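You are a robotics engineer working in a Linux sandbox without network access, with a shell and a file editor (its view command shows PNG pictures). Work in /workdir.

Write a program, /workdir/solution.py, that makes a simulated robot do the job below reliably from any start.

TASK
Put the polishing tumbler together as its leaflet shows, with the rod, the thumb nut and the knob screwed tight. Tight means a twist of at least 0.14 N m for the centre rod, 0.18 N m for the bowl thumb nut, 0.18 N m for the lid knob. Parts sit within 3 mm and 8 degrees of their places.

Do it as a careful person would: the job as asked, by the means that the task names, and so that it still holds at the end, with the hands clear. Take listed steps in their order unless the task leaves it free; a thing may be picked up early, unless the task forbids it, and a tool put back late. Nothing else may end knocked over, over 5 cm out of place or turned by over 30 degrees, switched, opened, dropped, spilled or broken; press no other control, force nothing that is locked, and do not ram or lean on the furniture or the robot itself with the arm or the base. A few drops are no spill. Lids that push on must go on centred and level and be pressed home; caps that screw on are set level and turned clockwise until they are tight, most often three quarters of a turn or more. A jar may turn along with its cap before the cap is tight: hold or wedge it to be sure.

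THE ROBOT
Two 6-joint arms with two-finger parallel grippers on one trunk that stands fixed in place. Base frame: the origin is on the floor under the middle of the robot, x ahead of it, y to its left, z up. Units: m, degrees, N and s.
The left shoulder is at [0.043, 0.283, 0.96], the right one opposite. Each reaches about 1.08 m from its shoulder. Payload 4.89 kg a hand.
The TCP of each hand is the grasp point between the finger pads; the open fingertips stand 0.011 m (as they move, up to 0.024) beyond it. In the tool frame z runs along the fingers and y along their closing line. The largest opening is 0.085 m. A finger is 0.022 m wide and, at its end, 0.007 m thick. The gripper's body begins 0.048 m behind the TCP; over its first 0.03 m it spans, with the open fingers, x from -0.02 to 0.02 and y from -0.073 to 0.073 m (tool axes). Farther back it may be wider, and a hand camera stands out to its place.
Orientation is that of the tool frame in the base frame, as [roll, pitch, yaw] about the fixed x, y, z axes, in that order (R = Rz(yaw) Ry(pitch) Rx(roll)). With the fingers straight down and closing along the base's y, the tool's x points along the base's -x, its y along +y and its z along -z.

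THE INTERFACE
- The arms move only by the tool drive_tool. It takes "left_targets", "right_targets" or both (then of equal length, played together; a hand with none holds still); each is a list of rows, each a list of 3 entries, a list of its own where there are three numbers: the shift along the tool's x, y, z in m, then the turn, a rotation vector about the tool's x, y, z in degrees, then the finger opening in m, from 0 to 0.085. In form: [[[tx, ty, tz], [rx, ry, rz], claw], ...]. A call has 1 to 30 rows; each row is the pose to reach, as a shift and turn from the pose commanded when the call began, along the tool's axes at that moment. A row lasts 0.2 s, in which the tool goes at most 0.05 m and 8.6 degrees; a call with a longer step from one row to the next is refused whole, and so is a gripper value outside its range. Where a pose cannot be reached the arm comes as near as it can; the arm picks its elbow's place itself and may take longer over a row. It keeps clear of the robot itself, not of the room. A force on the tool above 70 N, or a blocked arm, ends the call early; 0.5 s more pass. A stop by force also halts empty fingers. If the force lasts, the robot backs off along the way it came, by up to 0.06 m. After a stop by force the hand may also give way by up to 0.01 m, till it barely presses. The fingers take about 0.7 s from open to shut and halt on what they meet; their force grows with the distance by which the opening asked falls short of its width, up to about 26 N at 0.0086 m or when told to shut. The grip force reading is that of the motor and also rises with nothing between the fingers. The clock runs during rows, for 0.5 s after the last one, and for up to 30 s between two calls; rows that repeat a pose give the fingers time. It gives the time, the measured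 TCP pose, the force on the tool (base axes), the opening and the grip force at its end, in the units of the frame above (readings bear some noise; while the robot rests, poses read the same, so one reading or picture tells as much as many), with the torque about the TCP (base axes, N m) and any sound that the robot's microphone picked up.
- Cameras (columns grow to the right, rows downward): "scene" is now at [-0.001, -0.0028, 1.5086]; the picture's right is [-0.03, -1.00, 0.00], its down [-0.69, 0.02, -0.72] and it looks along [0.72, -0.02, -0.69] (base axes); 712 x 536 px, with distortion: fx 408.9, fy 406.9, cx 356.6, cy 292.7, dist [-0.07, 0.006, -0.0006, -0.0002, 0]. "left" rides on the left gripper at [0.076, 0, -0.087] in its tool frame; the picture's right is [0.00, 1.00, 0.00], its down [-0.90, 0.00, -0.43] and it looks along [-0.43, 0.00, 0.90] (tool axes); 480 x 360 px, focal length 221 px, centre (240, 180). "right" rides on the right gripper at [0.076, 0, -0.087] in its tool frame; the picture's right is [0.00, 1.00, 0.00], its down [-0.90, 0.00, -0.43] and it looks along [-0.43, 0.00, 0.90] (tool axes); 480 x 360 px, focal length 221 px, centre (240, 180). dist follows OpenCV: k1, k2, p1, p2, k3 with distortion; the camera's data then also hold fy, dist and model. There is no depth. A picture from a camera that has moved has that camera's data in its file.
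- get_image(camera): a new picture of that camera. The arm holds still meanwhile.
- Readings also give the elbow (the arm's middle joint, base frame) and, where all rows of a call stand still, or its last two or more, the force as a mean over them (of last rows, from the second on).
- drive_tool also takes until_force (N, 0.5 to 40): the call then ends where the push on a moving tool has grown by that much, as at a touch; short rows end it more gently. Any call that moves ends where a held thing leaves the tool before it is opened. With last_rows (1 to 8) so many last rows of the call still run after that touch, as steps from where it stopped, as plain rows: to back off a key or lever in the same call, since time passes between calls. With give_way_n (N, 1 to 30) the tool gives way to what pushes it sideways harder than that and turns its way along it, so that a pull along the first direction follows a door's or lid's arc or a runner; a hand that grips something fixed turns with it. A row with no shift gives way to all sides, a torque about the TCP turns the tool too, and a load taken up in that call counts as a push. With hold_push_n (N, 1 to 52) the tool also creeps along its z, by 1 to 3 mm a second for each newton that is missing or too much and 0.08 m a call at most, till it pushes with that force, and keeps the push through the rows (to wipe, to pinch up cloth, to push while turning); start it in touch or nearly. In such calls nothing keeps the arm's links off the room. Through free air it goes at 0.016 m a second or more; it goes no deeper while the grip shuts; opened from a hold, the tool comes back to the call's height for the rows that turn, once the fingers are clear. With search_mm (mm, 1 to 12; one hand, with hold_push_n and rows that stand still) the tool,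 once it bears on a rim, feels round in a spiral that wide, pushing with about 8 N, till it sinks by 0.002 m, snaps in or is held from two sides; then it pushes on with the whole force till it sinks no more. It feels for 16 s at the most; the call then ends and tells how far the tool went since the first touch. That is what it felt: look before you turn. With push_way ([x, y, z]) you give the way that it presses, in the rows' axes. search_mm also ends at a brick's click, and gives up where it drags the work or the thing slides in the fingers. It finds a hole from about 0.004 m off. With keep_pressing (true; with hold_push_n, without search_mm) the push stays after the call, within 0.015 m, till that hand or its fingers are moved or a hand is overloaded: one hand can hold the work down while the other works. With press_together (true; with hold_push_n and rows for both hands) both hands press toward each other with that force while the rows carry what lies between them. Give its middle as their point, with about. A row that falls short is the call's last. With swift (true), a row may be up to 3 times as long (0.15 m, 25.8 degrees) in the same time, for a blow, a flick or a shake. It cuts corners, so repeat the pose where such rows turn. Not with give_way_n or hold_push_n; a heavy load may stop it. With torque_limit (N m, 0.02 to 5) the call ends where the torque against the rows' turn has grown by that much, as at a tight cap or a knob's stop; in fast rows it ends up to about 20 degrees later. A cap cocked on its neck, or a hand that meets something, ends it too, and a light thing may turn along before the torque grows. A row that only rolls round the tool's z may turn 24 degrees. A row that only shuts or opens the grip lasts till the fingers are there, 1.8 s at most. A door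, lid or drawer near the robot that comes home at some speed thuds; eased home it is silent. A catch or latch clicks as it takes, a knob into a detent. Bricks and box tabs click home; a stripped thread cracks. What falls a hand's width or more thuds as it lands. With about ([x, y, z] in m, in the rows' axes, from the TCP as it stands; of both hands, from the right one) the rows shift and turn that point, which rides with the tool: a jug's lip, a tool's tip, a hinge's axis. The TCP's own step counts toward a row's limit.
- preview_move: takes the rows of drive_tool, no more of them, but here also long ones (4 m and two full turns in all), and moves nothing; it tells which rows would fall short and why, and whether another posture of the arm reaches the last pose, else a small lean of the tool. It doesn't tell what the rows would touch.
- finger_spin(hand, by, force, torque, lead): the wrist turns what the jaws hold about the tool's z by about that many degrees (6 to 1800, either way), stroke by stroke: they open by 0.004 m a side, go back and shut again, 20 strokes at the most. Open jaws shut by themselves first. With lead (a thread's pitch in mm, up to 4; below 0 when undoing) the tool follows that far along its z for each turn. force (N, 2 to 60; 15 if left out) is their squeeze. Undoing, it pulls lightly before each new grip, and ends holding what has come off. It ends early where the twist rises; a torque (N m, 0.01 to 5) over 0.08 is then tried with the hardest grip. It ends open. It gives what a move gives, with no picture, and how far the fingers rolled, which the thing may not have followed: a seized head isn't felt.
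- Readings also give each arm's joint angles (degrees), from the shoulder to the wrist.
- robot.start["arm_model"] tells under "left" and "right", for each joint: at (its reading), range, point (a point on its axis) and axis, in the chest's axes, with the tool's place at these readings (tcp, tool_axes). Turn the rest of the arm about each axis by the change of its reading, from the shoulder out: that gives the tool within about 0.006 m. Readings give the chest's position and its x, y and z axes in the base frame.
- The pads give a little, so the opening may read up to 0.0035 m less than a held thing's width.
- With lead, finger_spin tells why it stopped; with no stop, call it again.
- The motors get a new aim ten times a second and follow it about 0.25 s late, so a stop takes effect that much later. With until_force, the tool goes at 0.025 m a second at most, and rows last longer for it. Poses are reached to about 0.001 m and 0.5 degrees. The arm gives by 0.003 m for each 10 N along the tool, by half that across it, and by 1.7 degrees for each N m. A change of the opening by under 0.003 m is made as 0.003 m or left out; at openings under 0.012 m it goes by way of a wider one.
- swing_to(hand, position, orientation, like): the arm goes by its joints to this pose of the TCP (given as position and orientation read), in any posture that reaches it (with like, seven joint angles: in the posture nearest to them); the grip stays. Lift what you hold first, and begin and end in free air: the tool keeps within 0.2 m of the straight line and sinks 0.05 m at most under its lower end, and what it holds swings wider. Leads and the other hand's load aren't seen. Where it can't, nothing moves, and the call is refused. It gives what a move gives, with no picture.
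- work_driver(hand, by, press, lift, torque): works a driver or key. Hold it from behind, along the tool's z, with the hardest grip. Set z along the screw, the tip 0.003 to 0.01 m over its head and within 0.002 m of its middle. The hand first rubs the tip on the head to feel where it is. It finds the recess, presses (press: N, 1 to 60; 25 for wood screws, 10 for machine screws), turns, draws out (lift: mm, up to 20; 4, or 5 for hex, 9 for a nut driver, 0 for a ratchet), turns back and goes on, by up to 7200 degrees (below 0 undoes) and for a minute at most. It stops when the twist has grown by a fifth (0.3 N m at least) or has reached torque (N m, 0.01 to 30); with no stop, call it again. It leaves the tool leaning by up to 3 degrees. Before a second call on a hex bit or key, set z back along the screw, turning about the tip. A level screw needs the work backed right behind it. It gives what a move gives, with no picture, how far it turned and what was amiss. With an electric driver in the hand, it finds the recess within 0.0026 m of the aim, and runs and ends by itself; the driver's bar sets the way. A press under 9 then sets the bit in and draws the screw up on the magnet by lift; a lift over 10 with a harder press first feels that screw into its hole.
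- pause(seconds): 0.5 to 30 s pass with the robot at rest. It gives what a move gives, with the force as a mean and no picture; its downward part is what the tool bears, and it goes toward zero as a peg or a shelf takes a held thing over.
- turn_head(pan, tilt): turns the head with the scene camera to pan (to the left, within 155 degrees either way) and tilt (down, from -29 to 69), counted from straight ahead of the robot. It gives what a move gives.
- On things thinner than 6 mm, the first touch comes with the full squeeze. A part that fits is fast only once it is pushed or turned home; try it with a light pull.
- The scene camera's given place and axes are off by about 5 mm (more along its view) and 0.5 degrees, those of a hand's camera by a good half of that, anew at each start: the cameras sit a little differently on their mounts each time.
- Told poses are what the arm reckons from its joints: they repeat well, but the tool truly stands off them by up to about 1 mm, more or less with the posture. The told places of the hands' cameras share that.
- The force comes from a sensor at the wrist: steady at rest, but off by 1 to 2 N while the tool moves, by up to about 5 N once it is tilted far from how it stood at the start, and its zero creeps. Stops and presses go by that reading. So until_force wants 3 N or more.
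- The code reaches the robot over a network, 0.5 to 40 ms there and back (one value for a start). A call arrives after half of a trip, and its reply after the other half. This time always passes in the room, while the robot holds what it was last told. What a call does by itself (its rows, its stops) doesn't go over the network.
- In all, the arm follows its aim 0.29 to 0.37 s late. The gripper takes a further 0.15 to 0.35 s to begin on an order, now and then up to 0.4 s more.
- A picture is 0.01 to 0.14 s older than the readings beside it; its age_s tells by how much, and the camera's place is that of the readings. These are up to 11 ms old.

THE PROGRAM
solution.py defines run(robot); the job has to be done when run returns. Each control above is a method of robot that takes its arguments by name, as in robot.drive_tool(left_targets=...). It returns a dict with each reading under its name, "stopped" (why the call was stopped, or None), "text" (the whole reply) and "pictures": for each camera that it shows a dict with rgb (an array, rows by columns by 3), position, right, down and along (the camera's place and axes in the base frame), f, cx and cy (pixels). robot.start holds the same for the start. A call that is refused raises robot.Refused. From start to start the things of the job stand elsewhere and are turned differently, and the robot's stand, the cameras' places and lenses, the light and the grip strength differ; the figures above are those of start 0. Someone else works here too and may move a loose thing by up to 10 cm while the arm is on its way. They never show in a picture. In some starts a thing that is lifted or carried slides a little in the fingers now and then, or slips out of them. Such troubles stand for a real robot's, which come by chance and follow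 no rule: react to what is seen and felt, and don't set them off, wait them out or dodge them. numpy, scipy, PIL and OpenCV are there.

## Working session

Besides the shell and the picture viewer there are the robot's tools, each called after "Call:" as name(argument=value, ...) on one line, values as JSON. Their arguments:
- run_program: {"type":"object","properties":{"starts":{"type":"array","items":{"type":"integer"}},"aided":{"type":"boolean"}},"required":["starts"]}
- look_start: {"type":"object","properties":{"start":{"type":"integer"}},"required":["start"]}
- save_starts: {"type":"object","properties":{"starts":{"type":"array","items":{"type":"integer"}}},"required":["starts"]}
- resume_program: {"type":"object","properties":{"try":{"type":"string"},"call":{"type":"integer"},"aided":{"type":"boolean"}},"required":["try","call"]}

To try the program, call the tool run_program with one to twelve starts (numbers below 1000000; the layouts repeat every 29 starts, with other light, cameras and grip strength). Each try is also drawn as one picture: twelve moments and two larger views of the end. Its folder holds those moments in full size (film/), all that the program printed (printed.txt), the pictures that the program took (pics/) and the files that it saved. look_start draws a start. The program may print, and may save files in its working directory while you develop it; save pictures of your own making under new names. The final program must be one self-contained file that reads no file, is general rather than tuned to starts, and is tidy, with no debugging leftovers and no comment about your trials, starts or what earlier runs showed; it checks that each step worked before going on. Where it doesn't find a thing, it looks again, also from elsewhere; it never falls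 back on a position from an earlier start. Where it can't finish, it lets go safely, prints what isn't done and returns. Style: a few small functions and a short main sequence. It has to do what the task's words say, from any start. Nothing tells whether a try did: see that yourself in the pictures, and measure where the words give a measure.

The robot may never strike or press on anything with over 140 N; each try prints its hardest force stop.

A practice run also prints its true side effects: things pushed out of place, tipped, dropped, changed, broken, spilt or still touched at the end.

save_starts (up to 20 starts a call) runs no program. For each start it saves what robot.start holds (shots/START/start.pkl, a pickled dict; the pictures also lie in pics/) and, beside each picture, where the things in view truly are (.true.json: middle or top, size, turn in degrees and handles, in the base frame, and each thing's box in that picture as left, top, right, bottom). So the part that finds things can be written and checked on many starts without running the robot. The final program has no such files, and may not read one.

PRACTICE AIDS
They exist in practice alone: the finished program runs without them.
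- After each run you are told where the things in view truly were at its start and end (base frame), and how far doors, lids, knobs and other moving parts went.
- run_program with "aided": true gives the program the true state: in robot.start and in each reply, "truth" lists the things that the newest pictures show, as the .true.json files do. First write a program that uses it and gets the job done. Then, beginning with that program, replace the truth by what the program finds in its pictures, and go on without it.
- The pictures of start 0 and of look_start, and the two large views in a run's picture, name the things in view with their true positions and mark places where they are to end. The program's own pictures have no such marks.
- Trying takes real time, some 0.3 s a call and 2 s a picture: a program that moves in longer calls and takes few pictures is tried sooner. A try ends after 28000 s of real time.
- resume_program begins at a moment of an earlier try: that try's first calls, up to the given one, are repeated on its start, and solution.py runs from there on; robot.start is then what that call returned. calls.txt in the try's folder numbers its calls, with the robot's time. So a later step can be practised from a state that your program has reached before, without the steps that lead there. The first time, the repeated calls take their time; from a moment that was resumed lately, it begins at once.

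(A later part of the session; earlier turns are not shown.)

```bash
cd /workdir && ls && ls dev runs && wc -l dev/main.py dev/debug.py && sed -n 1,330p dev/main.py
```

```text
dev
pics
runs
shots
solution.py
start0
dev:
bench29.pkl
bench31.pkl
bench32.pkl
bench34.pkl
bench36.pkl
bench37.pkl
bench4.pkl
bench42.pkl
cal.pkl
collect.py
debug.py
ed.py
exp1.py
lib0.py
logs.py
main.py
meas.py
mont.py
rect.py
t1.py
t10.py
t11.py
t12.py
t13.py
t2.py
t3.py
t4.py
t5.py
t6.py
t7.py
t8.py
t9.py
vis.py

runs:
002_start1
003_start0
004_start12
004_start8
005_start10
006_start10
007_start10
008_start10
009_start29
009_start31
009_start32
009_start34
009_start36
009_start37
009_start4
009_start42
010_start0
010_start2
010_start3
010_start8
011_start8
012_start8
013_start1
013_start10
013_start11
013_start12
013_start13
013_start15
013_start29
013_start4
013_start5
013_start6
013_start7
013_start9
  983 dev/main.py
   68 dev/debug.py
 1051 total
"""Put the polishing tumbler together in the order of its leaflet.

The parts are found with the hand cameras, set down by touch, and checked by feeling their height.
Lengths are in metres and angles in degrees; the parts' own sizes are in millimetres.
"""
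from dataclasses import dataclass, replace
from itertools import product

import cv2
import numpy as np
from numpy.linalg import norm
from scipy.ndimage import binary_fill_holes, distance_transform_edt, gaussian_filter1d
from scipy.spatial.distance import cdist
from scipy.spatial.transform import Rotation

MM = 0.001
UP = np.array([0.0, 0.0, 1.0])
TABLE_TOP, TABLE_DEPTH, TABLE_WIDTH = 0.74, 0.77, 1.07
BOARD = 8 * MM
CELL = 2.5 * MM
WIDE_OPEN = 0.085
ATTEMPTS = 14


class Trouble(Exception):
    """A step did not go as it should."""


# ---------------------------------------------------------------- geometry

def unit(v):
    return v / np.maximum(norm(v, axis=-1, keepdims=True), 1e-9)


def rot(vector):
    return Rotation.from_rotvec(vector, degrees=True).as_matrix()


def rz(angle):
    return rot([0, 0, angle])


def heading(v):
    return np.degrees(np.arctan2(v[1], v[0]))


def tilt(axis):
    return heading([axis[2], norm(axis[:2])])


def lean(axis):
    """Rotation vector that takes the vertical to this axis."""
    return rz(heading(axis))[:, 1] * tilt(axis)


def line(start, end, step):
    """Evenly spaced points after the start, up to the end."""
    return np.linspace(start, end, int(norm(end - start) / step) + 2)[1:]


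def circle(count):
    angles = np.arange(count) * 2 * np.pi / count
    return np.c_[np.cos(angles), np.sin(angles), np.zeros(count)]


def rings(sizes):
    """Points on circles round the z axis, each given by its radius and height in mm."""
    return np.vstack([radius * circle(48) + height * UP for radius, height in sizes]) * MM


def down(yaw, pitch=0):
    """Tool axes: fingers down, camera toward the yaw, fingertips swung that way by the pitch."""
    return rz(yaw) @ rot([0, 180 - pitch, 0])


def fingertips(opening):
    """How far the fingertips stand beyond the TCP."""
    return 0.0242 - 0.0133 * ((opening - 0.012) / 0.073) ** 2


def tcp_for(point, axes, opening, lowest):
    """TCP that aims the fingers at a point, with their lowest corner at the given height."""
    beyond = (point[2] - lowest - 0.011 * abs(axes[2, 0])) / -axes[2, 2]
    return point + axes[:, 2] * (beyond - fingertips(opening))


def clearance(tcp, axes, opening, points):
    """Distance in mm from the points to a hand's fingers, body and camera, and from that camera to the boards."""
    tip, gap = fingertips(opening) / MM, opening / 2 / MM
    low, high = np.transpose([[(-11, gap - 7, tip - 20), (11, gap + 9, tip)],
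                              [(-11, gap - 7, tip - 38), (11, gap + 15, tip - 20)],
                              [(-18, gap, -48), (18, gap + 35, tip - 38)],
                              [(-20, 12, -78), (20, 70, -48)],
                              [(-42, 0, -250), (42, 45, -78)],
                              [(40, 0, -120), (105, 30, -62)]], (1, 0, 2))
    local = (points[norm(points - tcp, axis=1) < 0.22] - tcp) @ axes / MM
    local[:, 1] = abs(local[:, 1])
    camera = (tcp[2] - TABLE_TOP) / MM + axes[2] @ (105, 0, -62) - 30 * abs(axes[2, 1]) - 15
    return norm(local[:, None] - np.clip(local[:, None], low, high), axis=2).min(initial=min(camera, 30))


# ---------------------------------------------------------------- the parts

@dataclass(frozen=True, eq=False)
class Kind:
    """A kind of part. Heights count from its foot, but those of the foot itself from the table."""
    name: str
    colour: str
    shape: list          # convex pieces of its outline, each a list of circles
    rims: list           # sharp circles inside the outline
    level: float         # height of its bulk
    height: float
    width: float = 0     # between the fingers
    grip: float = 0      # height of the fingertips
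    face: float = 0      # top of the gripped section
    seat: float = 0      # height of the foot in the finished tumbler
    above: float = 0     # how far over its seat it is let go
    aside: float = 0     # distance of the grip from its axis
    torque: float = 0    # N m with which it is tightened


BASE = Kind('base', 'white', [[(76.7, 0), (77.9, 12), (74.3, 30), (69.2, 50)]], [(27.7, 50.4)], 40, 62)
SPRING = Kind('spring', 'steel', [[(7.7, 1), (7.7, 29)]], [], 15, 30,
              width=17, grip=14, face=30, seat=50)
PLATE = Kind('motor plate', 'black', [[(66, 50), (66, 55)], [(22, 0), (22, 50)], [(16, 55), (16, 77)]], [], 55, 89,
             width=32, grip=58, face=77, seat=30)
CUSHION = Kind('cushion', 'red', [[(46, 0), (46, 4)]], [(17.3, 4), (17.3, 0)], 2, 4,
               width=30, grip=-2, face=4, seat=85, above=30, aside=31)
ROD = Kind('centre rod', 'steel', [[(12.3, 0), (12.3, 27)], [(3.4, 27), (2.4, 89)]], [], 13, 89,
           width=25, grip=18, face=27, seat=107, above=8, torque=0.24)
BOWL = Kind('bowl', 'yellow', [[(51, 0), (72, 25), (75.3, 70)]], [(4.4, 52)], 65, 70,
            width=44, grip=40, face=52, seat=89)
NUT = Kind('thumb nut', 'yellow', [[(13.6, 5), (13.6, 13.5)], [(9, 0), (9, 4)]], [(4.1, 14), (4.1, 0), (9, 0)], 10, 14,
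           width=27.6, grip=3, face=14, seat=141, above=7, torque=0.28)
LID = Kind('lid', 'smoke', [[(77, 7), (77, 9.3)]], [(3.4, 25)], 10, 25,
           width=39, grip=12, face=25, seat=153)
WASHER = Kind('washer', 'red', [[(13, 0.5), (13, 5)]], [], 2.5, 5,
              width=26, grip=0, face=5, seat=178)
KNOB = Kind('knob', 'black', [[(16.8, 5), (16.8, 15), (13.7, 19)], [(11, 0), (11, 4)]],
            [(13.7, 19), (11, 0), (4, 0)], 12, 19, width=33.6, grip=4, face=19, seat=183, above=3, torque=0.28)
LEAFLET = [SPRING] * 4 + [PLATE, CUSHION, ROD, BOWL, NUT, LID, WASHER, KNOB]
LARGE = [BOWL, PLATE, BASE, LID, CUSHION]
SMALL = [WASHER, NUT, KNOB, ROD, SPRING]
REVERSIBLE = [SPRING, CUSHION, WASHER]
POSTS = 52 * MM * circle(4)
PITCH = 1.25


@dataclass(eq=False)
class Part:
    kind: Kind
    foot: np.ndarray
    axis: np.ndarray
    turn: float = 0      # of the base's posts or the plate's pins
    score: float = 0

    @property
    def axes(self):
        return rot(lean(self.axis)) @ rz(self.turn)

    @property
    def middle(self):
        return self.at(self.kind.level)

    @property
    def bottom(self):
        return self.points()[:, 2].min()

    @property
    def upright(self):
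        return tilt(self.axis) < 1

    def at(self, height):
        return self.foot + self.axis * height * MM

    def place(self, points):
        return self.foot + points @ self.axes.T

    def points(self):
        kind = self.kind
        hub = [(kind.width / 2, kind.face), (3, kind.height), (3, 0.65 * kind.height)]
        return self.place(rings(sum(kind.shape, hub)))

    def pointing(self, axis):
        """The part turned about its middle."""
        return replace(self, foot=self.middle - axis * self.kind.level * MM, axis=axis)


# ---------------------------------------------------------------- seeing

def sample(image, pixels):
    return cv2.remap(image, pixels.astype(np.float32), None, cv2.INTER_LINEAR)


def project(picture, points, error=(0,) * 6):
    """Pixels of points; error is the shift (mm) and turn (0.1 degree) of the camera on its mount."""
    axes = np.transpose([picture['right'], picture['down'], picture['along']])
    local = ((points - picture['position']) @ axes - np.multiply(error[:3], MM)) @ rot(np.divide(error[3:], 10))
    flat = local[..., :2] / np.maximum(local[..., 2:], 0.01)
    spread = np.minimum((flat ** 2).sum(axis=-1, keepdims=True), 3)
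    k1, k2 = picture.get('dist', (0, 0))[:2]
    focal = picture['f'], picture.get('fy', picture['f'])
    return flat * (1 + k1 * spread + k2 * spread ** 2) * focal + (picture['cx'] - 0.5, picture['cy'] - 0.5)


def chroma(rgb, blur):
    """Logarithms of red and blue over green, and of green."""
    logs = np.log(cv2.GaussianBlur(rgb.astype(np.float32), (0, 0), blur) + 4)
    return logs[..., ::2] - logs[..., 1:2], logs[..., 1]


def table_tint(rgb):
    """The green of the table as this camera shows it."""
    hues, tint = chroma(rgb, 1.4)[0], (0, -0.2)
    for spread in (0.1, 0.08, 0.06, 0.04):
        tint = np.median(hues[norm(hues - tint, axis=2) < spread], axis=0)
    return tint


def colour_maps(rgb, tint):
    """For each colour a picture that is 1 where it shows and -1 where it doesn't."""
    hues, light = chroma(rgb, 0.7)
    red, blue = np.moveaxis(hues - tint, 2, 0)
    grey = 0.64 * red + 0.77 * blue     # zero on both the table and the wooden boards
    ground = abs(grey) < 0.04
    grey -= np.median(grey[ground])
    glare = (light - 5.42) / 0.05
    light = light - np.median((light - 1.2 * red)[ground])
    neutral = np.minimum((grey - 0.065) / 0.04, (0.3 - abs(red - 0.15)) / 0.05)
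    warm = np.minimum((grey - 0.04) / 0.03, (red - blue) / 0.04)
    tests = {'red': [(red - 0.6) / 0.2],
             'yellow': [(-0.17 - grey) / 0.1],
             'steel': [cv2.morphologyEx(neutral, cv2.MORPH_CLOSE, np.ones((3, 3)))],
             'black': [neutral, (-0.1 - light) / 0.2],
             'smoke': [(grey - 0.045) / 0.03, (blue - red + 0.02) / 0.04, (light + 0.2) / 0.1, -glare],
             'white': [np.maximum(warm, glare), (blue + 0.08) / 0.05, (light + 0.1) / 0.2],
             'green': [(0.06 - abs(grey)) / 0.03, (0.08 - abs(red + 0.01)) / 0.03, -glare],
             'wood': [(0.09 - abs(grey + 0.03)) / 0.03, (0.17 - abs(blue + 0.27)) / 0.03, (red - 0.06) / 0.03]}
    return {name: np.clip(np.min(test, axis=0), -1, 1).astype(np.float32) for name, test in tests.items()}


class View:
    """A picture from a hand's camera, taken with the fingers wide open."""

    def __init__(self, picture, arm):
        self.picture, self.arm = picture, arm
        self.rgb = cv2.GaussianBlur(picture['rgb'].astype(np.float32), (0, 0), 0.7)
        self.maps = colour_maps(picture['rgb'], arm.tint)
        self.clear = np.ones(self.rgb.shape[:2], np.float32)
        self.clear[208:, :172] = self.clear[208:, 308:] = self.clear[320:] = 0

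    def project(self, points):
        return project(self.picture, points, self.arm.mount)

    def hide(self, part):
        """Leave out the pixels of a part that is already accounted for."""
        for piece in part.kind.shape:
            hull = cv2.convexHull(self.project(part.place(rings(piece))).round().astype(np.int32))
            cv2.fillConvexPoly(self.clear, hull, 0)
            cv2.polylines(self.clear, [hull], True, 0, 7)


def top_view(views, colour, grid):
    """How strongly the views agree on a colour at the points of a grid."""
    total, weights = 0, 0.05
    for view in views:
        pixels = view.project(grid)
        weight = sample(view.clear, pixels) * (0.3 / norm(grid - view.picture['position'], axis=-1)) ** 4
        total, weights = total + weight * sample(view.maps[colour], pixels), weights + weight
    return (total / weights).astype(np.float32)


def best_match(kind, axes, height, views, grid, allowed):
    """The place on the grid, and the one of the axes, where the part's plan fits its colour best."""
    seen = top_view(views, kind.colour, grid + height * UP)
    cells = np.transpose([grid[0, 1] - grid[0, 0], grid[1, 0] - grid[0, 0]]) / CELL ** 2
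    matches = []
    for axis in axes:
        part = Part(kind, -axis * kind.level * MM, axis)
        pattern = 0
        for piece in kind.shape:
            hull = cv2.convexHull((part.place(rings(piece)) @ cells + 40).round().astype(np.int32))
            inside = cv2.fillConvexPoly(np.zeros((81, 81), np.float32), hull, 1)
            around = cv2.dilate(inside, np.ones((9, 9))) - cv2.dilate(inside, np.ones((3, 3)))
            for radius, _ in kind.rims if kind in (BASE, CUSHION) else ():
                cv2.circle(inside, (40, 40), int(radius * MM / CELL), -1, -1)
            pattern += inside / abs(inside).sum() - around / around.sum()
        score = cv2.filter2D(seen, -1, pattern) * allowed / (2 * len(kind.shape))
        foot = part.foot + grid.reshape(-1, 3)[score.argmax()] + height * UP
        matches.append(replace(part, foot=foot, score=score.max()))
    return max(matches, key=lambda match: match.score)


def border(part, view, piece):
    """Points of a convex piece, in the part's frame, that lie on its border in a view; their pixels and normals."""
    pixels = view.project(part.place(piece))
    hull = cv2.convexHull(pixels.astype(np.float32), returnPoints=False)[:, 0]
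    hull = np.r_[hull, hull[0]]
    sides = np.diff(pixels[hull], axis=0)
    way = np.r_[0, (norm(sides, axis=1) + 2).cumsum()]
    stops = np.linspace(0, way[-1], int(min(way[-1] / 4, 100)), endpoint=False)
    points = [np.interp(stops, way, column) for column in np.c_[piece, pixels][hull].T]
    return np.c_[np.transpose(points), unit(sides[np.searchsorted(way, stops, 'right') - 1, ::-1] * (1, -1))]


def outline(part, view, with_rims):
    """The same for the outline of a whole part."""
    kind = part.kind
    pieces = [rings(piece) for piece in kind.shape]
    if kind is ROD:     # the lower half of its socket mirrors the ground
        pieces[0] = pieces[0][part.place(pieces[0])[:, 2] > part.middle[2] - 2 * MM]
    borders, shown = [border(part, view, piece) for piece in pieces], []
    for own in borders:
        for other in [other for other in borders if other is not own]:
            own = own[((own[:, None, 3:5] - other[:, 3:5]) * other[:, 5:]).sum(axis=2).max(axis=1) > 1]
        shown.append(own)
    from_above = (view.picture['position'] - part.middle) @ part.axis > 0
    for radius, height in kind.rims:
        if with_rims and from_above == (height > 0):
            own = border(part, view, rings([(radius, height)]))
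            shown.append(own[(cdist(own[:, 3:5], np.vstack(shown)[:, 3:5]) > 3).all(axis=1)])
    return np.hsplit(np.vstack(shown), [3, 5])


def edges(part, view, reach):
    """Match the outline to the picture within reach pixels: by colour from afar, then by contrast."""
    sharp = reach < 5 and part.kind.colour != 'steel'
    points, pixels, normals = outline(part, view, sharp)
    steps = np.arange(-reach, reach + 0.1, 0.25)
    lines = pixels[:, None] + steps[:, None] * normals[:, None]
```

```bash
cd /workdir && sed -n 330,660p dev/main.py
```

```text
    lines = pixels[:, None] + steps[:, None] * normals[:, None]
    clear = sample(view.clear, lines) > 0.99
    if sharp:
        strength = norm(gaussian_filter1d(sample(view.rgb, lines), 2, 1, order=1, mode='nearest'), axis=2) - 0.6
    else:
        strength = (sample(view.maps[part.kind.colour], lines) * clear).cumsum(axis=1)
    best = np.arange(len(lines)), strength.argmax(axis=1)
    visible = clear[:, len(steps) // 2]
    found = visible & np.roll(clear, -4, axis=1)[best] & (strength[best] > 0) & (abs(steps[best[1]]) <= reach - 1)
    return view, points[found], normals[found], lines[best][found], visible.sum()


def fit(part, views, freedoms, far=(), calibrate=False):
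    """Move a part along the first of x, y, z and two tilts till its outline lies on the views' edges."""
    def posed(x):
        if calibrate:
            views[0].arm.mount = x[5:]
        return replace(part, foot=part.foot + x[:3] * MM).pointing(part.axes @ rot([*x[3:5] * 4, 0]) @ UP)

    def misfit(x):
        moved = posed(x)
        return np.concatenate([((view.project(moved.place(points)) - pixels) * normals).sum(axis=1)
                               for view, points, normals, pixels, _ in matches])

    x, free = np.zeros(11), np.eye(11)[np.r_[np.arange(5) < freedoms, [calibrate] * 6]]
    prior = np.diag(free @ ([0.01, 0.01, 0.2, 2, 2] + [0.1] * 6))
    for reach in (*far, 12, 9, 7, 6, 5, 5, 4, 3.5, 3, 3, 2.5, 2.5):
        matches = [edges(posed(x), view, reach) for view in views]
        off = misfit(x)
        slopes = np.array([misfit(x + 0.1 * step) - off for step in free]) / 0.1
        weighted = slopes / (1 + (4 * off / reach) ** 2)
        x = x - np.linalg.solve(weighted @ slopes.T + prior, weighted @ off + prior @ free @ x) @ free
    return replace(posed(x), score=np.exp(-misfit(x) ** 2 / 2).sum() / max(sum(m[-1] for m in matches), 60))


def find(kind, views, grid, allowed, height=None):
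    """The best-fitting pose of a part that stands or, if it is a long one, lies."""
    fits = [fit(best_match(kind, [UP], height or max(kind.level + 6, 17) * MM, views, grid, allowed), views, 3)]
    if kind in (SPRING, ROD):
        fits.append(fit(best_match(kind, circle(60), height or 15 * MM, views, grid, allowed), views, 5))
    return max(fits, key=lambda part: part.score)


def any_way_up(part, views):
    """The part as it was found, unless it fits clearly better leaning, on its side or upside down."""
    axes = np.r_[[UP, -UP], *(unit(circle(8) + rise * UP) for rise in (1.6, 0.5, -0.5, -1.6))]
    far = (40, 30, 20) if part.kind in LARGE else (16,)
    other = max((fit(part.pointing(axis), views, 5, far) for axis in axes), key=lambda other: other.score)
    return other if other.score > part.score + 0.06 and other.axis @ part.axis < 0.995 else part


def settle(part):
    """Take a part that is seen about level, or about on the table or a board, as being just so."""
    if part.kind in REVERSIBLE and part.axis[2] < 0:
        part = part.pointing(-part.axis)
    if tilt(part.axis) < 5:
        part = part.pointing(UP)
    if part.kind in (SPRING, ROD) and abs(part.axis[2]) * part.kind.height < 7:
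        part = part.pointing(unit(part.axis * (1, 1, 0)))
    bias = 2.5 * MM * (part.kind is SPRING)     # its underside mirrors the ground
    gap = min((part.bottom - bias - TABLE_TOP - floor for floor in (0, BOARD)), key=abs)
    return replace(part, foot=part.foot - (bias + gap * (abs(gap) < 3 * MM)) * UP)


def post_turn(part, views):
    """The turn of the base's four posts, or of the four dots over the plate's pins."""
    marks = rings([(5, 55)] if part.kind is PLATE else [(5, 50), (5, 55), (5, 60), (3.3, 62)])
    turns = np.arange(0, 90, 0.25)
    points = np.array([part.foot + (POSTS[:, None] + marks).reshape(-1, 3) @ rz(turn).T for turn in turns])
    contrast = 0
    for view in views:
        slope = np.hypot(*np.gradient(view.rgb.mean(axis=2))) * view.clear
        contrast += np.sqrt(sample(slope, view.project(points))).sum(axis=1)
    return turns[gaussian_filter1d(contrast, 2, mode='wrap').argmax()]


class Table:
    """The table top; a wall runs along its right edge."""

    def __init__(self, picture):
        hues, light = chroma(picture['rgb'], 1.4)
        green = norm(hues - table_tint(picture['rgb']), axis=2) < 0.08
        green = np.float32(green & (abs(light - np.median(light[green])) < 0.55))
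        self.locate(lambda grid: sample(green, project(picture, grid)), np.arange(-80, 81))

    def locate(self, green, yaws):
        """Lay the table's rectangle over what a function of a grid shows as green."""
        room = np.dstack([*np.mgrid[0.2:1.8:0.01, -1:1:0.01], np.full((160, 200), TABLE_TOP)])
        inside = np.pad(np.ones((round(TABLE_DEPTH / 0.01), round(TABLE_WIDTH / 0.01)), np.float32), 4)
        pattern = 1.03 * inside - cv2.blur(inside, (7, 7))
        scores = np.array([cv2.filter2D(green(room @ rz(yaw).T), -1, pattern, borderType=cv2.BORDER_CONSTANT)
                           for yaw in yaws])
        index, row, column = np.unravel_index(scores.argmax(), scores.shape)
        self.yaw = yaws[index]
        self.axes = rz(self.yaw)
        self.front = self.axes @ (room[row, column] - (TABLE_DEPTH / 2, 0, 0))
        deep, across = np.mgrid[0:TABLE_DEPTH:CELL, -TABLE_WIDTH / 2:TABLE_WIDTH / 2:CELL]
        self.grid = self.at(np.dstack([deep, across, 0 * deep]))

    def at(self, offsets):
        return self.front + offsets @ self.axes.T

    def from_front(self, point):
        return (point - self.front) @ self.axes[:, 0]

    def from_wall(self, point):
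        return (point - self.front) @ self.axes[:, 1] + TABLE_WIDTH / 2


# ---------------------------------------------------------------- moving

class Arm:
    def __init__(self, robot, side, table):
        self.robot, self.side, self.table = robot, side, table
        self.inward = 1 if side == 'right' else -1
        self.shoulder = np.add(robot.start['chest position'], robot.start['arm_model'][side]['point'][0])
        self.opening, self.tint, self.mount = WIDE_OPEN, None, np.zeros(6)
        self.read(robot.start)

    def read(self, reply):
        self.tcp = np.array(reply[f'{self.side}_position'])
        self.axes = Rotation.from_euler('xyz', reply[f'{self.side}_orientation'], degrees=True).as_matrix()
        self.width = reply[f'{self.side}_width']
        return reply.get('stopped')

    def posture(self, tcp, axes):
        """For a tool pose: the way from shoulder to wrist, the arm's heading and the hand's roll."""
        hand = tcp - 0.242 * axes[:, 2] - self.shoulder
        yaw = heading(hand) - self.inward * np.degrees(np.arcsin(0.134 / max(norm(hand[:2]), 0.134)))
        across = rz(yaw)[:, 1]
        link = unit(np.cross(axes[:, 2], across))
        return hand - 0.1 * link - self.inward * 0.134 * across, yaw, heading(link @ axes * (-1, 1, 1))

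    def within(self, tcp, axes):
        """The nearest TCP at this height that is in reach and keeps the wrist off the wall."""
        for _ in range(8):
            wrist = self.posture(tcp, axes)[0]
            shift = unit(wrist * (1, 1, 0)) * (np.clip(norm(wrist), 0.22, 0.812) - norm(wrist))
            shift += self.table.axes[:, 1] * max(0.06 - self.table.from_wall(self.shoulder + wrist), 0)
            if not shift.any():
                break
            tcp = tcp + shift
        return tcp

    def reaches(self, tcp, axes):
        wrist, _, roll = self.posture(tcp, axes)
        return 0.22 < norm(wrist) < 0.812 and abs(roll) < 160 and self.table.from_wall(self.shoulder + wrist) > 0.06

    def drive(self, poses, **limits):
        """Run through poses, one to a row, and tell what stopped the arm, if anything."""
        for first in range(0, len(poses), 30):
            rows = [[((tcp - self.tcp) @ self.axes).tolist(),
                     Rotation.from_matrix(self.axes.T @ axes).as_rotvec(degrees=True).tolist(), self.opening]
                    for tcp, axes in poses[first:first + 30]]
            stopped = self.read(self.robot.drive_tool(**{f'{self.side}_targets': rows}, **limits))
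            if stopped:
                return stopped
        return None

    def move(self, tcp, axes):
        """Go straight through free air, rolling the hand the way that its last joint allows."""
        def coordinates(place, frame):
            _, yaw, roll = self.posture(place, frame)
            slant = lean(-frame[:, 2])
            return np.r_[place, slant[:2], yaw - roll + heading(-rz(roll - yaw) @ rot(-slant) @ frame[:, 0])]

        start, end = coordinates(self.tcp, self.axes), coordinates(tcp, axes)
        way = end - start
        count = int(max(norm(way[:3]) / 0.035, (norm(way[3:5]) + abs(way[5])) / 8)) + 1
        poses, last = [], self.tcp
        for row in [*np.linspace(start, end, count + 1)[1:], end]:
            frame = rot([*row[3:5], 0]) @ down(row[5])
            place = self.within(row[:3], frame)
            poses += [(point, frame) for point in line(last, place, 0.045)]
            last = place
        stopped = self.drive(poses)
        if stopped:
            raise Trouble(stopped)

    def creep(self, tcp, force=4, step=2 * MM):
        """Go slowly toward a place and tell whether the hand met something on the way."""
        return bool(self.drive([(point, self.axes) for point in line(self.tcp, tcp, step)], until_force=force))

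    def fingers(self, opening):
        self.opening = opening
        self.drive([(self.tcp, self.axes)])

    def view(self):
        picture = self.robot.get_image(camera=self.side)['pictures'][self.side]
        if self.tint is None:
            self.tint = table_tint(picture['rgb'])
        return View(picture, self)

    def rest_pose(self):
        yaw = -self.inward * max(0, -self.inward * self.table.yaw)
        return self.shoulder + rz(yaw) @ (0.38, 0.1 * self.inward, 0.14), down(yaw)


# ---------------------------------------------------------------- the bench

class Bench:
    """The arms, and all that is known of the things on the table."""

    def __init__(self, robot):
        self.table = Table(robot.start['pictures']['scene'])
        self.arms = [Arm(robot, side, self.table) for side in ('left', 'right')]
        self.base = None                 # as last measured
        self.gauged_by = None            # the arm whose camera measured it
        self.turner = None               # the arm that turns the screws
        self.done = 0                    # steps of the leaflet
        self.loose = []                  # parts still to be fitted
        self.scenery = np.zeros((0, 3))  # points on the leaflet and other things that are no parts
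        self.spots = np.zeros((0, 3))    # bare, flat places
        self.failed = []                 # grasps that came to nothing

    def seat(self, step):
        kind = LEAFLET[step]
        post = POSTS[step] if kind is SPRING else 0
        return Part(kind, self.base.place(post + kind.seat * MM * UP), UP, self.base.turn)

    def tumbler(self):
        return [self.base, *map(self.seat, range(self.done))] if self.base else []

    def crown(self):
        """The topmost large part of the tumbler, by which the cameras know it."""
        return [part for part in self.tumbler() if part.kind in (BASE, PLATE, BOWL, LID)][-1]

    def points(self, without=None):
        parts = [part.points() for part in self.tumbler() + self.loose if part is not without]
        return np.vstack([np.zeros((0, 3)), *parts])

    def obstacles(self, without=None):
        return np.r_[self.points(without), self.scenery]

    def top(self, start, end, without=None):
        """Height of the tallest part near a line."""
        points = self.points(without)
        near = (cdist(points[:, :2], np.linspace(start, end, 20)[:, :2]) < 0.11).any(axis=1)
        return points[near, 2].max(initial=TABLE_TOP + 0.03)


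def travel(bench, arm, tcp, axes, load=None):
    """Bring a hand, over all that is in the way, to a pose; the other arm makes room first."""
    for other in bench.arms:
        if other is not arm:
            park(bench, other)
    hop(bench, arm, tcp, axes, load)


def hop(bench, arm, tcp, axes, load=None):
    height = bench.top(arm.tcp, tcp, load) + 0.045 + (load.kind.grip * MM + 0.01 if load else 0)
    if arm.tcp[2] < height - 0.003:
        arm.move(np.r_[arm.tcp[:2], height], arm.axes)
    if tcp[2] < height - 0.003:
        arm.move(np.r_[tcp[:2], height], axes)
    arm.move(tcp, axes)


def park(bench, arm):
    tcp, axes = arm.rest_pose()
    if norm(arm.within(tcp, axes) - arm.tcp) > 0.02:
        hop(bench, arm, tcp, axes)


def survey_views(bench):
    """Pictures of the whole table, each from the hand that gets there more easily."""
    views = []
    for deep, across, pitch in ((0.13, 0.3, 0), (0.3, 0.3, 15), (0.3, 0.08, 15), (0.13, 0.08, 0),
                                (0.13, -0.13, 0), (0.13, -0.31, 0), (0.33, -0.31, 15), (0.33, -0.13, 15)):
        tcp, axes = bench.table.at(np.array([deep, across, 0.25])), down(bench.table.yaw, pitch)
        arm = min(bench.arms, key=lambda arm: norm(tcp - arm.shoulder))
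        travel(bench, arm, arm.within(tcp, axes), axes)
        views.append(wide_view(arm))
    return views


def wide_view(arm):
    if arm.opening != WIDE_OPEN:
        arm.fingers(WIDE_OPEN)
    return arm.view()


def roomy(grid, bare):
    room = distance_transform_edt(np.pad(bare, 1))[1:-1, 1:-1] * CELL
    return grid[::6, ::6][room[::6, ::6] > 0.025]


def map_table(bench, views):
    """Note the bare places and the scenery, and return the cells on which a part may lie."""
    grid = bench.table.grid
    green, wood = top_view(views, 'green', grid), top_view(views, 'wood', grid + BOARD * UP)
    other = (np.maximum(green, wood) < -0.1) | (top_view(views, 'steel', grid + 5 * MM * UP) > 0.1)
    other = cv2.morphologyEx(np.uint8(other), cv2.MORPH_CLOSE, np.ones((5, 5)))
    other = cv2.morphologyEx(np.uint8(binary_fill_holes(other)), cv2.MORPH_OPEN, np.ones((21, 21)))
    other = np.maximum.accumulate(other, axis=0) > 0
    heights = np.minimum(other.cumsum(axis=0) * CELL * 1.6, 0.26)   # as steep and as tall as the leaflet
    bench.scenery = (grid + heights[..., None] * UP)[::4, ::4][other[::4, ::4]]
    plain = bench.table.from_wall(grid) < bench.table.from_wall(bench.base.foot)     # the other board has pegs
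    bench.spots = np.r_[roomy(grid, cv2.blur(green, (3, 3)) > 0.2), roomy(grid + BOARD * UP, plain & (wood > 0))]
    return distance_transform_edt(np.pad(~other[5:-5, 5:-5], 5)) > 3


def survey(bench):
    """Look over the table and note where the tumbler and all loose parts are."""
    def search(kind, allowed, height=None):
        part = find(kind, views, bench.table.grid, allowed, height)
        if part.score > 0.2:
            found.append(settle(part))
            for view in views:
                view.hide(part)

    views, found = survey_views(bench), []
    bench.table.locate(lambda grid: top_view(views, 'green', grid), bench.table.yaw + np.arange(-3, 3.1, 0.5))
    crown = bench.crown() if bench.base else Part(BASE, TABLE_TOP * UP, UP)
    search(crown.kind, True, crown.middle[2] - TABLE_TOP)
    if not found:
        raise Trouble('the tumbler is not to be seen')
    bench.base = Part(BASE, np.r_[found.pop().foot[:2], TABLE_TOP], UP, crown.turn)
    bench.gauged_by = None
    for view, part in product(views, bench.tumbler()):
        view.hide(part)
    wanted = sorted(LEAFLET[bench.done:], key=(LARGE + SMALL).index)
    for kind in [kind for kind in wanted if kind in LARGE]:
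        search(kind, True)
    allowed = map_table(bench, views)
    for kind in [kind for kind in wanted if kind in SMALL]:
        search(kind, allowed)
    bench.loose = found


def close_views(bench, arm, part):
```

```bash
cd /workdir && sed -n 660,990p dev/main.py
```

```text
def close_views(bench, arm, part):
    """Three pictures from around a part, with the other parts left out."""
    offset = np.array([part.kind.shape[0][-1][0] * MM / 2 + 0.005, 0, 0.1])
    obstacles, views = bench.obstacles(), []
    for roll in (-100, 100, 0):
        poses = []
        for pitch in (0, 10, 20, 30, 45):
            axes = down(heading(part.middle - arm.shoulder), pitch) @ rz(roll)
            tcp = part.middle - axes @ offset
            tcp[2] = max(tcp[2], bench.top(tcp, tcp) + 0.045)
            near = arm.within(tcp, axes)
            poses.append((pitch + norm(near - tcp) / MM - 5 * clearance(near, axes, WIDE_OPEN, obstacles), near, axes))
        travel(bench, arm, *min(poses, key=lambda pose: pose[0])[1:])
        views.append(wide_view(arm))
    return views


def gauge(bench, arm):
    """Measure where the tumbler stands; the first such look also calibrates the hand's camera."""
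    crown = bench.crown()
    views = close_views(bench, arm, crown)
    seen = fit(crown, views, 2, calibrate=not arm.mount.any())
    if seen.score < 0.5:
        raise Trouble('the tumbler is not where it was')
    bench.base.foot = np.r_[seen.foot[:2], TABLE_TOP]
    if crown.kind is BASE and (bench.done == 0 or norm(seen.foot - crown.foot) > 3 * MM):
        bench.base.turn += (post_turn(seen, views) - crown.turn + 45) % 90 - 45
    bench.gauged_by = arm


def inspect(bench, arm, part):
    """Measure the pose of a loose part from near by."""
    views = close_views(bench, arm, part)
    for view, other in product(views, bench.tumbler() + bench.loose):
        if other is not part and norm((other.foot - part.foot)[:2]) > 0.01:
            view.hide(other)
    offsets = np.dstack([*np.mgrid[-60:61, -60:61] * CELL, np.zeros((121, 121))])
    grid = np.r_[part.middle[:2], TABLE_TOP] + offsets
    seen = find(part.kind, views, grid, norm(offsets, axis=2) < 0.03, part.middle[2] - TABLE_TOP)
    seen = settle(any_way_up(seen, views))
    if seen.score < (0.35 if part.kind.colour == 'steel' else 0.5):
        raise Trouble(f'the {part.kind.name} is not where it was')
    part.foot, part.axis, part.score = seen.foot, seen.axis, seen.score
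    if part.kind is PLATE:
        part.turn = post_turn(part, views)


# ---------------------------------------------------------------- planning

@dataclass(eq=False)
class Grasp:
    arm: Arm
    part: Part           # as it sits once the fingers have shut
    tcp: np.ndarray
    axes: np.ndarray
    width: float         # of the part between the fingers
    opening: float       # of the fingers on their way there
    bite: float          # how far they overlap the part
    cost: float

    def bringing(self, goal):
        """The tool pose that brings the part to a goal."""
        turn = goal.axes @ self.part.axes.T
        return goal.foot + turn @ (self.tcp - self.part.foot), turn @ self.axes

    def holds(self):
        return abs(self.arm.width - self.width) < 3.5 * MM

    def effort(self, goal, obstacles, rise=0.03):
        """Cost of holding the part at a goal and of raising it from there; infinite where that won't do."""
        tcp, axes = self.bringing(goal)
        slant, roll = tilt(-axes[:, 2]), abs(self.arm.posture(tcp, axes)[2])
        if slant > 56 or not (self.arm.reaches(tcp, axes) and self.arm.reaches(tcp + rise * UP, axes)):
            return np.inf
        room = clearance(tcp, axes, self.opening, obstacles)
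        return slant ** 1.5 / 5 + 100 * abs(axes[2, 1]) + (roll / 60) ** 3 + 100 / room if room > 1 else np.inf


def grips(part):
    """Places to grip a part: its height and width there, the offset, and the twist that shutting gives it."""
    kind = part.kind
    height = min(kind.grip + 7, kind.face) if part.upright or kind in LARGE else kind.level
    shaft = product((45, 60, 75), [6], [0], range(-50, 51, 25)) if kind is ROD and not part.upright else ()
    return [(height, kind.width, aside, 0) for aside in {kind.aside, -kind.aside}] + list(shaft)


def grasps(arm, part):
    """Each way in which fingers can close on a part without touching the ground that it rests on."""
    kind, floor = part.kind, part.bottom
    if part.upright and floor > TABLE_TOP + BOARD + 4 * MM:     # on a stand
        floor -= 4 * MM
    pitches = range(-30, 31, 10) if part.upright or kind in LARGE else range(-180, 180, 9)
    for (height, width, aside, twist), spin in product(grips(part), range(0, 360, 15)):
        held = replace(part, axis=rz(twist) @ part.axis)
        held.foot = part.at(height) - height * MM * held.axis
        opening = (width + 12 + 0.6 * abs(twist)) * MM
        for axes in rot(lean(held.axis)) @ down(heading(held.axis) + spin) @ rot(np.outer(pitches, (0, 1, 0))):
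            if axes[2, 2] > -0.55 or abs(axes[2, 1]) > 0.6:
                continue
            aim, along = held.at(height) + aside * MM * axes[:, 1], held.axis @ axes
            spare = (aim[2] - floor - abs(axes[2, 1]) * (opening / 2 + 5 * MM)) / MM - 0.8
            beyond = min((spare - 11 * abs(axes[2, 0])) / -axes[2, 2], 7 + 0.2 * abs(twist))
            if along[2] < -0.5 and (part.upright or kind.colour != 'steel'):
                beyond = min(beyond, (height - kind.grip - 11 * abs(along[0])) / -along[2])
            bite = beyond + min(abs(kind.face - height), 8) * abs(along[2])
            if bite > 2.5 and beyond > -1:
                tcp = aim + axes[:, 2] * (beyond * MM - fingertips(width * MM))
                yield Grasp(arm, held, tcp, axes, width * MM, opening, bite * MM, height + 2 * abs(twist) + 60 / bite)


def goals(bench, part):
    """Where to bring a part, in order of choice: to its seat, or to where it can be taken better."""
    kind, seat = part.kind, bench.seat(bench.done)
    seat.foot = seat.at(kind.above)
    if kind in REVERSIBLE:
        yield [seat, seat.pointing(-UP)], True
    elif tilt(part.axis) < (1 if kind is ROD else 70):
        yield [seat], True
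    obstacles, table = bench.obstacles(part), bench.table
    fitter = min(bench.arms, key=lambda arm: norm(arm.shoulder - seat.foot) + norm(arm.shoulder - part.foot))
    fitter = bench.turner if kind.torque else fitter
    spots = [spot for spot in bench.spots if fitter.reaches(spot + 0.15 * UP, down(heading(spot - fitter.shoulder)))]
    spots.sort(key=lambda spot: norm(spot - part.foot) + norm(spot - seat.foot) + norm(spot - fitter.shoulder)
               - 10 * min(table.from_front(spot), 0.12))
    for swing in (None, 0, 45, -45, 90, -90, 135, -135, 180) if kind in SMALL else ():
        places = (Part(kind, spot, UP) if swing is None else
                  Part(kind, spot + kind.width / 2 * MM * UP, rz(heading(fitter.shoulder - spot) + swing)[:, 0])
                  for spot in spots)
        free = (place for place in places if table.from_front(place.points()).min() > 0.02
                and cdist(place.points()[::6, :2], obstacles[:, :2]).min() > 0.025)
        for _, place in zip(range(3), free):
            yield [place], False


def plan(bench, arms, part):
    """Choose a grasp and a goal for a part, and tell whether that goal is its seat."""
    obstacles = bench.obstacles(part)
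    options = [grasp for arm in arms for grasp in grasps(arm, part)]
    for grasp in options:
        grasp.cost += grasp.effort(grasp.part, obstacles)
        grasp.cost += 80 * sum(norm(grasp.tcp - failed.tcp) < 0.015 and norm(grasp.axes - failed.axes) < 0.8
                               for failed in bench.failed)
    options = sorted((grasp for grasp in options if grasp.cost < np.inf), key=lambda grasp: grasp.cost)
    for places, final in goals(bench, part):
        rise = bench.top(places[0].foot, places[0].foot, part) + 0.01 - places[0].foot[2] if final else 0.03
        around = obstacles[norm((obstacles - places[0].foot)[:, :2], axis=1) > 0.025]
        best, choice = np.inf, None
        for grasp, place in product(options, places):
            cost = grasp.cost + 20 * (grasp.arm is not bench.gauged_by)
            if part.kind.torque and grasp.arm is not bench.turner:
                cost += np.inf if final else 100
            for spin in range(0, 360, 90 if part.kind is PLATE else 15) if cost < best else ():
                goal = replace(place, turn=place.turn + spin)
                total = cost + grasp.effort(goal, around, rise)
                if total < best:
                    best, choice = total, (grasp, goal, final)
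        if choice:
            return choice
    raise Trouble(f'no hand gets at the {part.kind.name}')


# ---------------------------------------------------------------- handling

def pick(bench, grasp):
    """Grip a part and note the tool pose at which it sits centred between the fingers."""
    arm, kind, tcp, axes = grasp.arm, grasp.part.kind, grasp.tcp, grasp.axes
    before = tcp - axes[:, 2] * (kind.height - kind.grip + 10 if grasp.part.upright else 35) * MM
    arm.opening = grasp.opening
    bench.failed.append(grasp)
    travel(bench, arm, before, axes)
    if arm.creep(tcp, step=3 * MM):
        if (tcp - arm.tcp) @ axes[:, 2] > 0.6 * grasp.bite:
            raise Trouble(f'the fingers met something on their way to the {kind.name}')
        arm.move(arm.tcp + MM * UP, axes)
    arm.fingers(0)
    if not grasp.holds():
        raise Trouble(f'the fingers missed the {kind.name}')
    bench.failed.pop()
    grasp.tcp, grasp.axes = arm.tcp + axes[:, 1] * ((tcp - arm.tcp) @ axes[:, 1]), arm.axes


def lower(bench, grasp, part, goal, drop):
    """Carry a part to a goal, the last stretch by touch; return how far over it the part stopped."""
    arm, (tcp, axes) = grasp.arm, grasp.bringing(goal)
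    travel(bench, arm, tcp + drop * UP, axes, part)
    if not grasp.holds():
        raise Trouble(f'the {part.kind.name} slipped out')
    arm.creep(tcp if part.kind is CUSHION else tcp - 6 * MM * UP)
    return arm.tcp[2] - tcp[2]


def insert(bench, grasp, part, goal):
    """Bring a part down on its post, stud or rod, feeling for the hole if it stops short."""
    arm = grasp.arm
    top = max(fitted.at(fitted.kind.height)[2] for fitted in bench.tumbler())
    short = lower(bench, grasp, part, goal, top - TABLE_TOP + (10 - part.kind.seat - part.kind.above) * MM)
    if short > 2.5 * MM:
        arm.drive([(arm.tcp, arm.axes)] * 5, hold_push_n=6, search_mm=5, push_way=(-UP @ arm.axes).tolist())
        arm.creep(np.r_[arm.tcp[:2], grasp.bringing(goal)[0][2] - 4 * MM])


def let_go(arm, kind):
    arm.fingers(min(arm.width + (8 if kind is CUSHION else 12) * MM, WIDE_OPEN))


def back_off(arm, kind):
    arm.move(arm.tcp - arm.axes[:, 2] * (kind.face - kind.grip + 12) * MM, arm.axes)


def screw(arm, seat):
    """Turn a threaded part down till it holds its torque."""
    kind = seat.kind
    axes = rot(-lean(-arm.axes[:, 2])) @ arm.axes
    arm.move(seat.at(kind.above + kind.grip + fingertips(kind.width * MM) / MM), axes)
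    for _ in range(5):
        stopped = arm.read(arm.robot.finger_spin(hand=arm.side, by=1080, force=30, torque=kind.torque, lead=PITCH))
        if stopped:
            break
    if 'torque asked' not in (stopped or ''):
        raise Trouble(f'the {kind.name} did not get tight')


def feel(arm, seat):
    """Touch a fitted part from above and return by how many mm it stands too high."""
    kind = seat.kind
    face, gap = seat.at(kind.face), (kind.width / 2 + 2 * kind.aside) * MM
    yaw = heading(face - arm.shoulder)
    frames = [rot(-lean(-arm.axes[:, 2])) @ arm.axes] + [down(yaw, pitch) for pitch in range(5, 50, 5)]
    axes = next((frame for frame in frames if arm.reaches(face - 0.06 * frame[:, 2], frame)), arm.axes)
    touch = tcp_for(face, axes, gap, face[2] - 3 * MM * abs(axes[2, 0]))
    arm.opening = gap
    arm.move(np.r_[touch[:2], max(arm.tcp[2], touch[2] + 0.014)], axes)
    arm.creep(touch - 8 * MM * UP, step=1.5 * MM)
    return (arm.tcp[2] - touch[2]) / MM


def draw_near(bench):
    """Slide the empty base toward the arm that turns the screws, if it is beyond that arm's reach."""
    base = bench.base
    screws = [part for part in bench.loose if part.kind.torque]
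    arm = min(bench.arms, key=lambda arm: sum(norm(part.foot - arm.shoulder) for part in [base, *screws]))
    bench.turner = arm
    gauge(bench, arm)
    axes = down(heading(base.foot - arm.shoulder))
    way = arm.within(base.at(250), axes) - base.at(250)
    if norm(way) > MM:
        arm.opening = 0.012
        travel(bench, arm, base.at(90), axes)
        if arm.creep(base.at(60)):
            raise Trouble('the fingers missed the hole of the base')
        arm.creep(arm.tcp + way + unit(way) * 13 * MM, force=30, step=3 * MM)
        arm.move(base.at(60) + way, axes)
        base.foot = base.foot + way
        gauge(bench, arm)


def handle(bench):
    """Move the next part once; tell whether it is now fitted."""
    kind = LEAFLET[bench.done]
    parts = [part for part in bench.loose if part.kind is kind]
    if not parts:
        raise Trouble(f'the {kind.name} is not to be seen')
    part = max(parts, key=lambda part: part.upright + part.score)
    arm = plan(bench, bench.arms, part)[0].arm
    if bench.gauged_by is not arm:
        gauge(bench, arm)
    inspect(bench, arm, part)
    grasp, goal, final = plan(bench, [arm], part)
    pick(bench, grasp)
    if final:
        insert(bench, grasp, part, goal)
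    else:
        lower(bench, grasp, part, goal, 0.02)
    let_go(arm, kind)
    part.foot, part.axis, part.turn = goal.foot, goal.axis, goal.turn
    if final and kind.torque:
        screw(arm, bench.seat(bench.done))
    back_off(arm, kind)
    if final:
        if abs(feel(arm, bench.seat(bench.done))) > 2.5:
            raise Trouble(f'the {kind.name} does not sit at its height')
        bench.loose.remove(part)
        bench.done += 1
        if kind is PLATE or bench.done == LEAFLET.index(PLATE):
            bench.gauged_by = None
    return final


def free_hands(bench):
    """Set down what a hand still holds, let go, and lift the hands clear."""
    for arm in bench.arms:
        if arm.opening == 0:
            if arm.width > 3 * MM:
                arm.creep(np.r_[arm.tcp[:2], TABLE_TOP])
            arm.fingers(min(arm.width + 12 * MM, WIDE_OPEN))
        park(bench, arm)


def do_step(bench):
    """Fit the next part of the leaflet, looking anew after each trouble; tell whether it worked."""
    lost = bench.base is None
    for _ in range(ATTEMPTS):
        try:
            if lost:
                free_hands(bench)
                survey(bench)
                if bench.done == 0:
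                    draw_near(bench)
                lost = False
            if handle(bench):
                return True
        except Trouble as trouble:
            print(f'{LEAFLET[bench.done].name}: {trouble}')
            lost = True
    return False


def run(robot):
    bench = Bench(robot)
    for _ in LEAFLET:
        if not do_step(bench):
            print('Not fitted:', ', '.join(kind.name for kind in LEAFLET[bench.done:]))
            break
    free_hands(bench)
```

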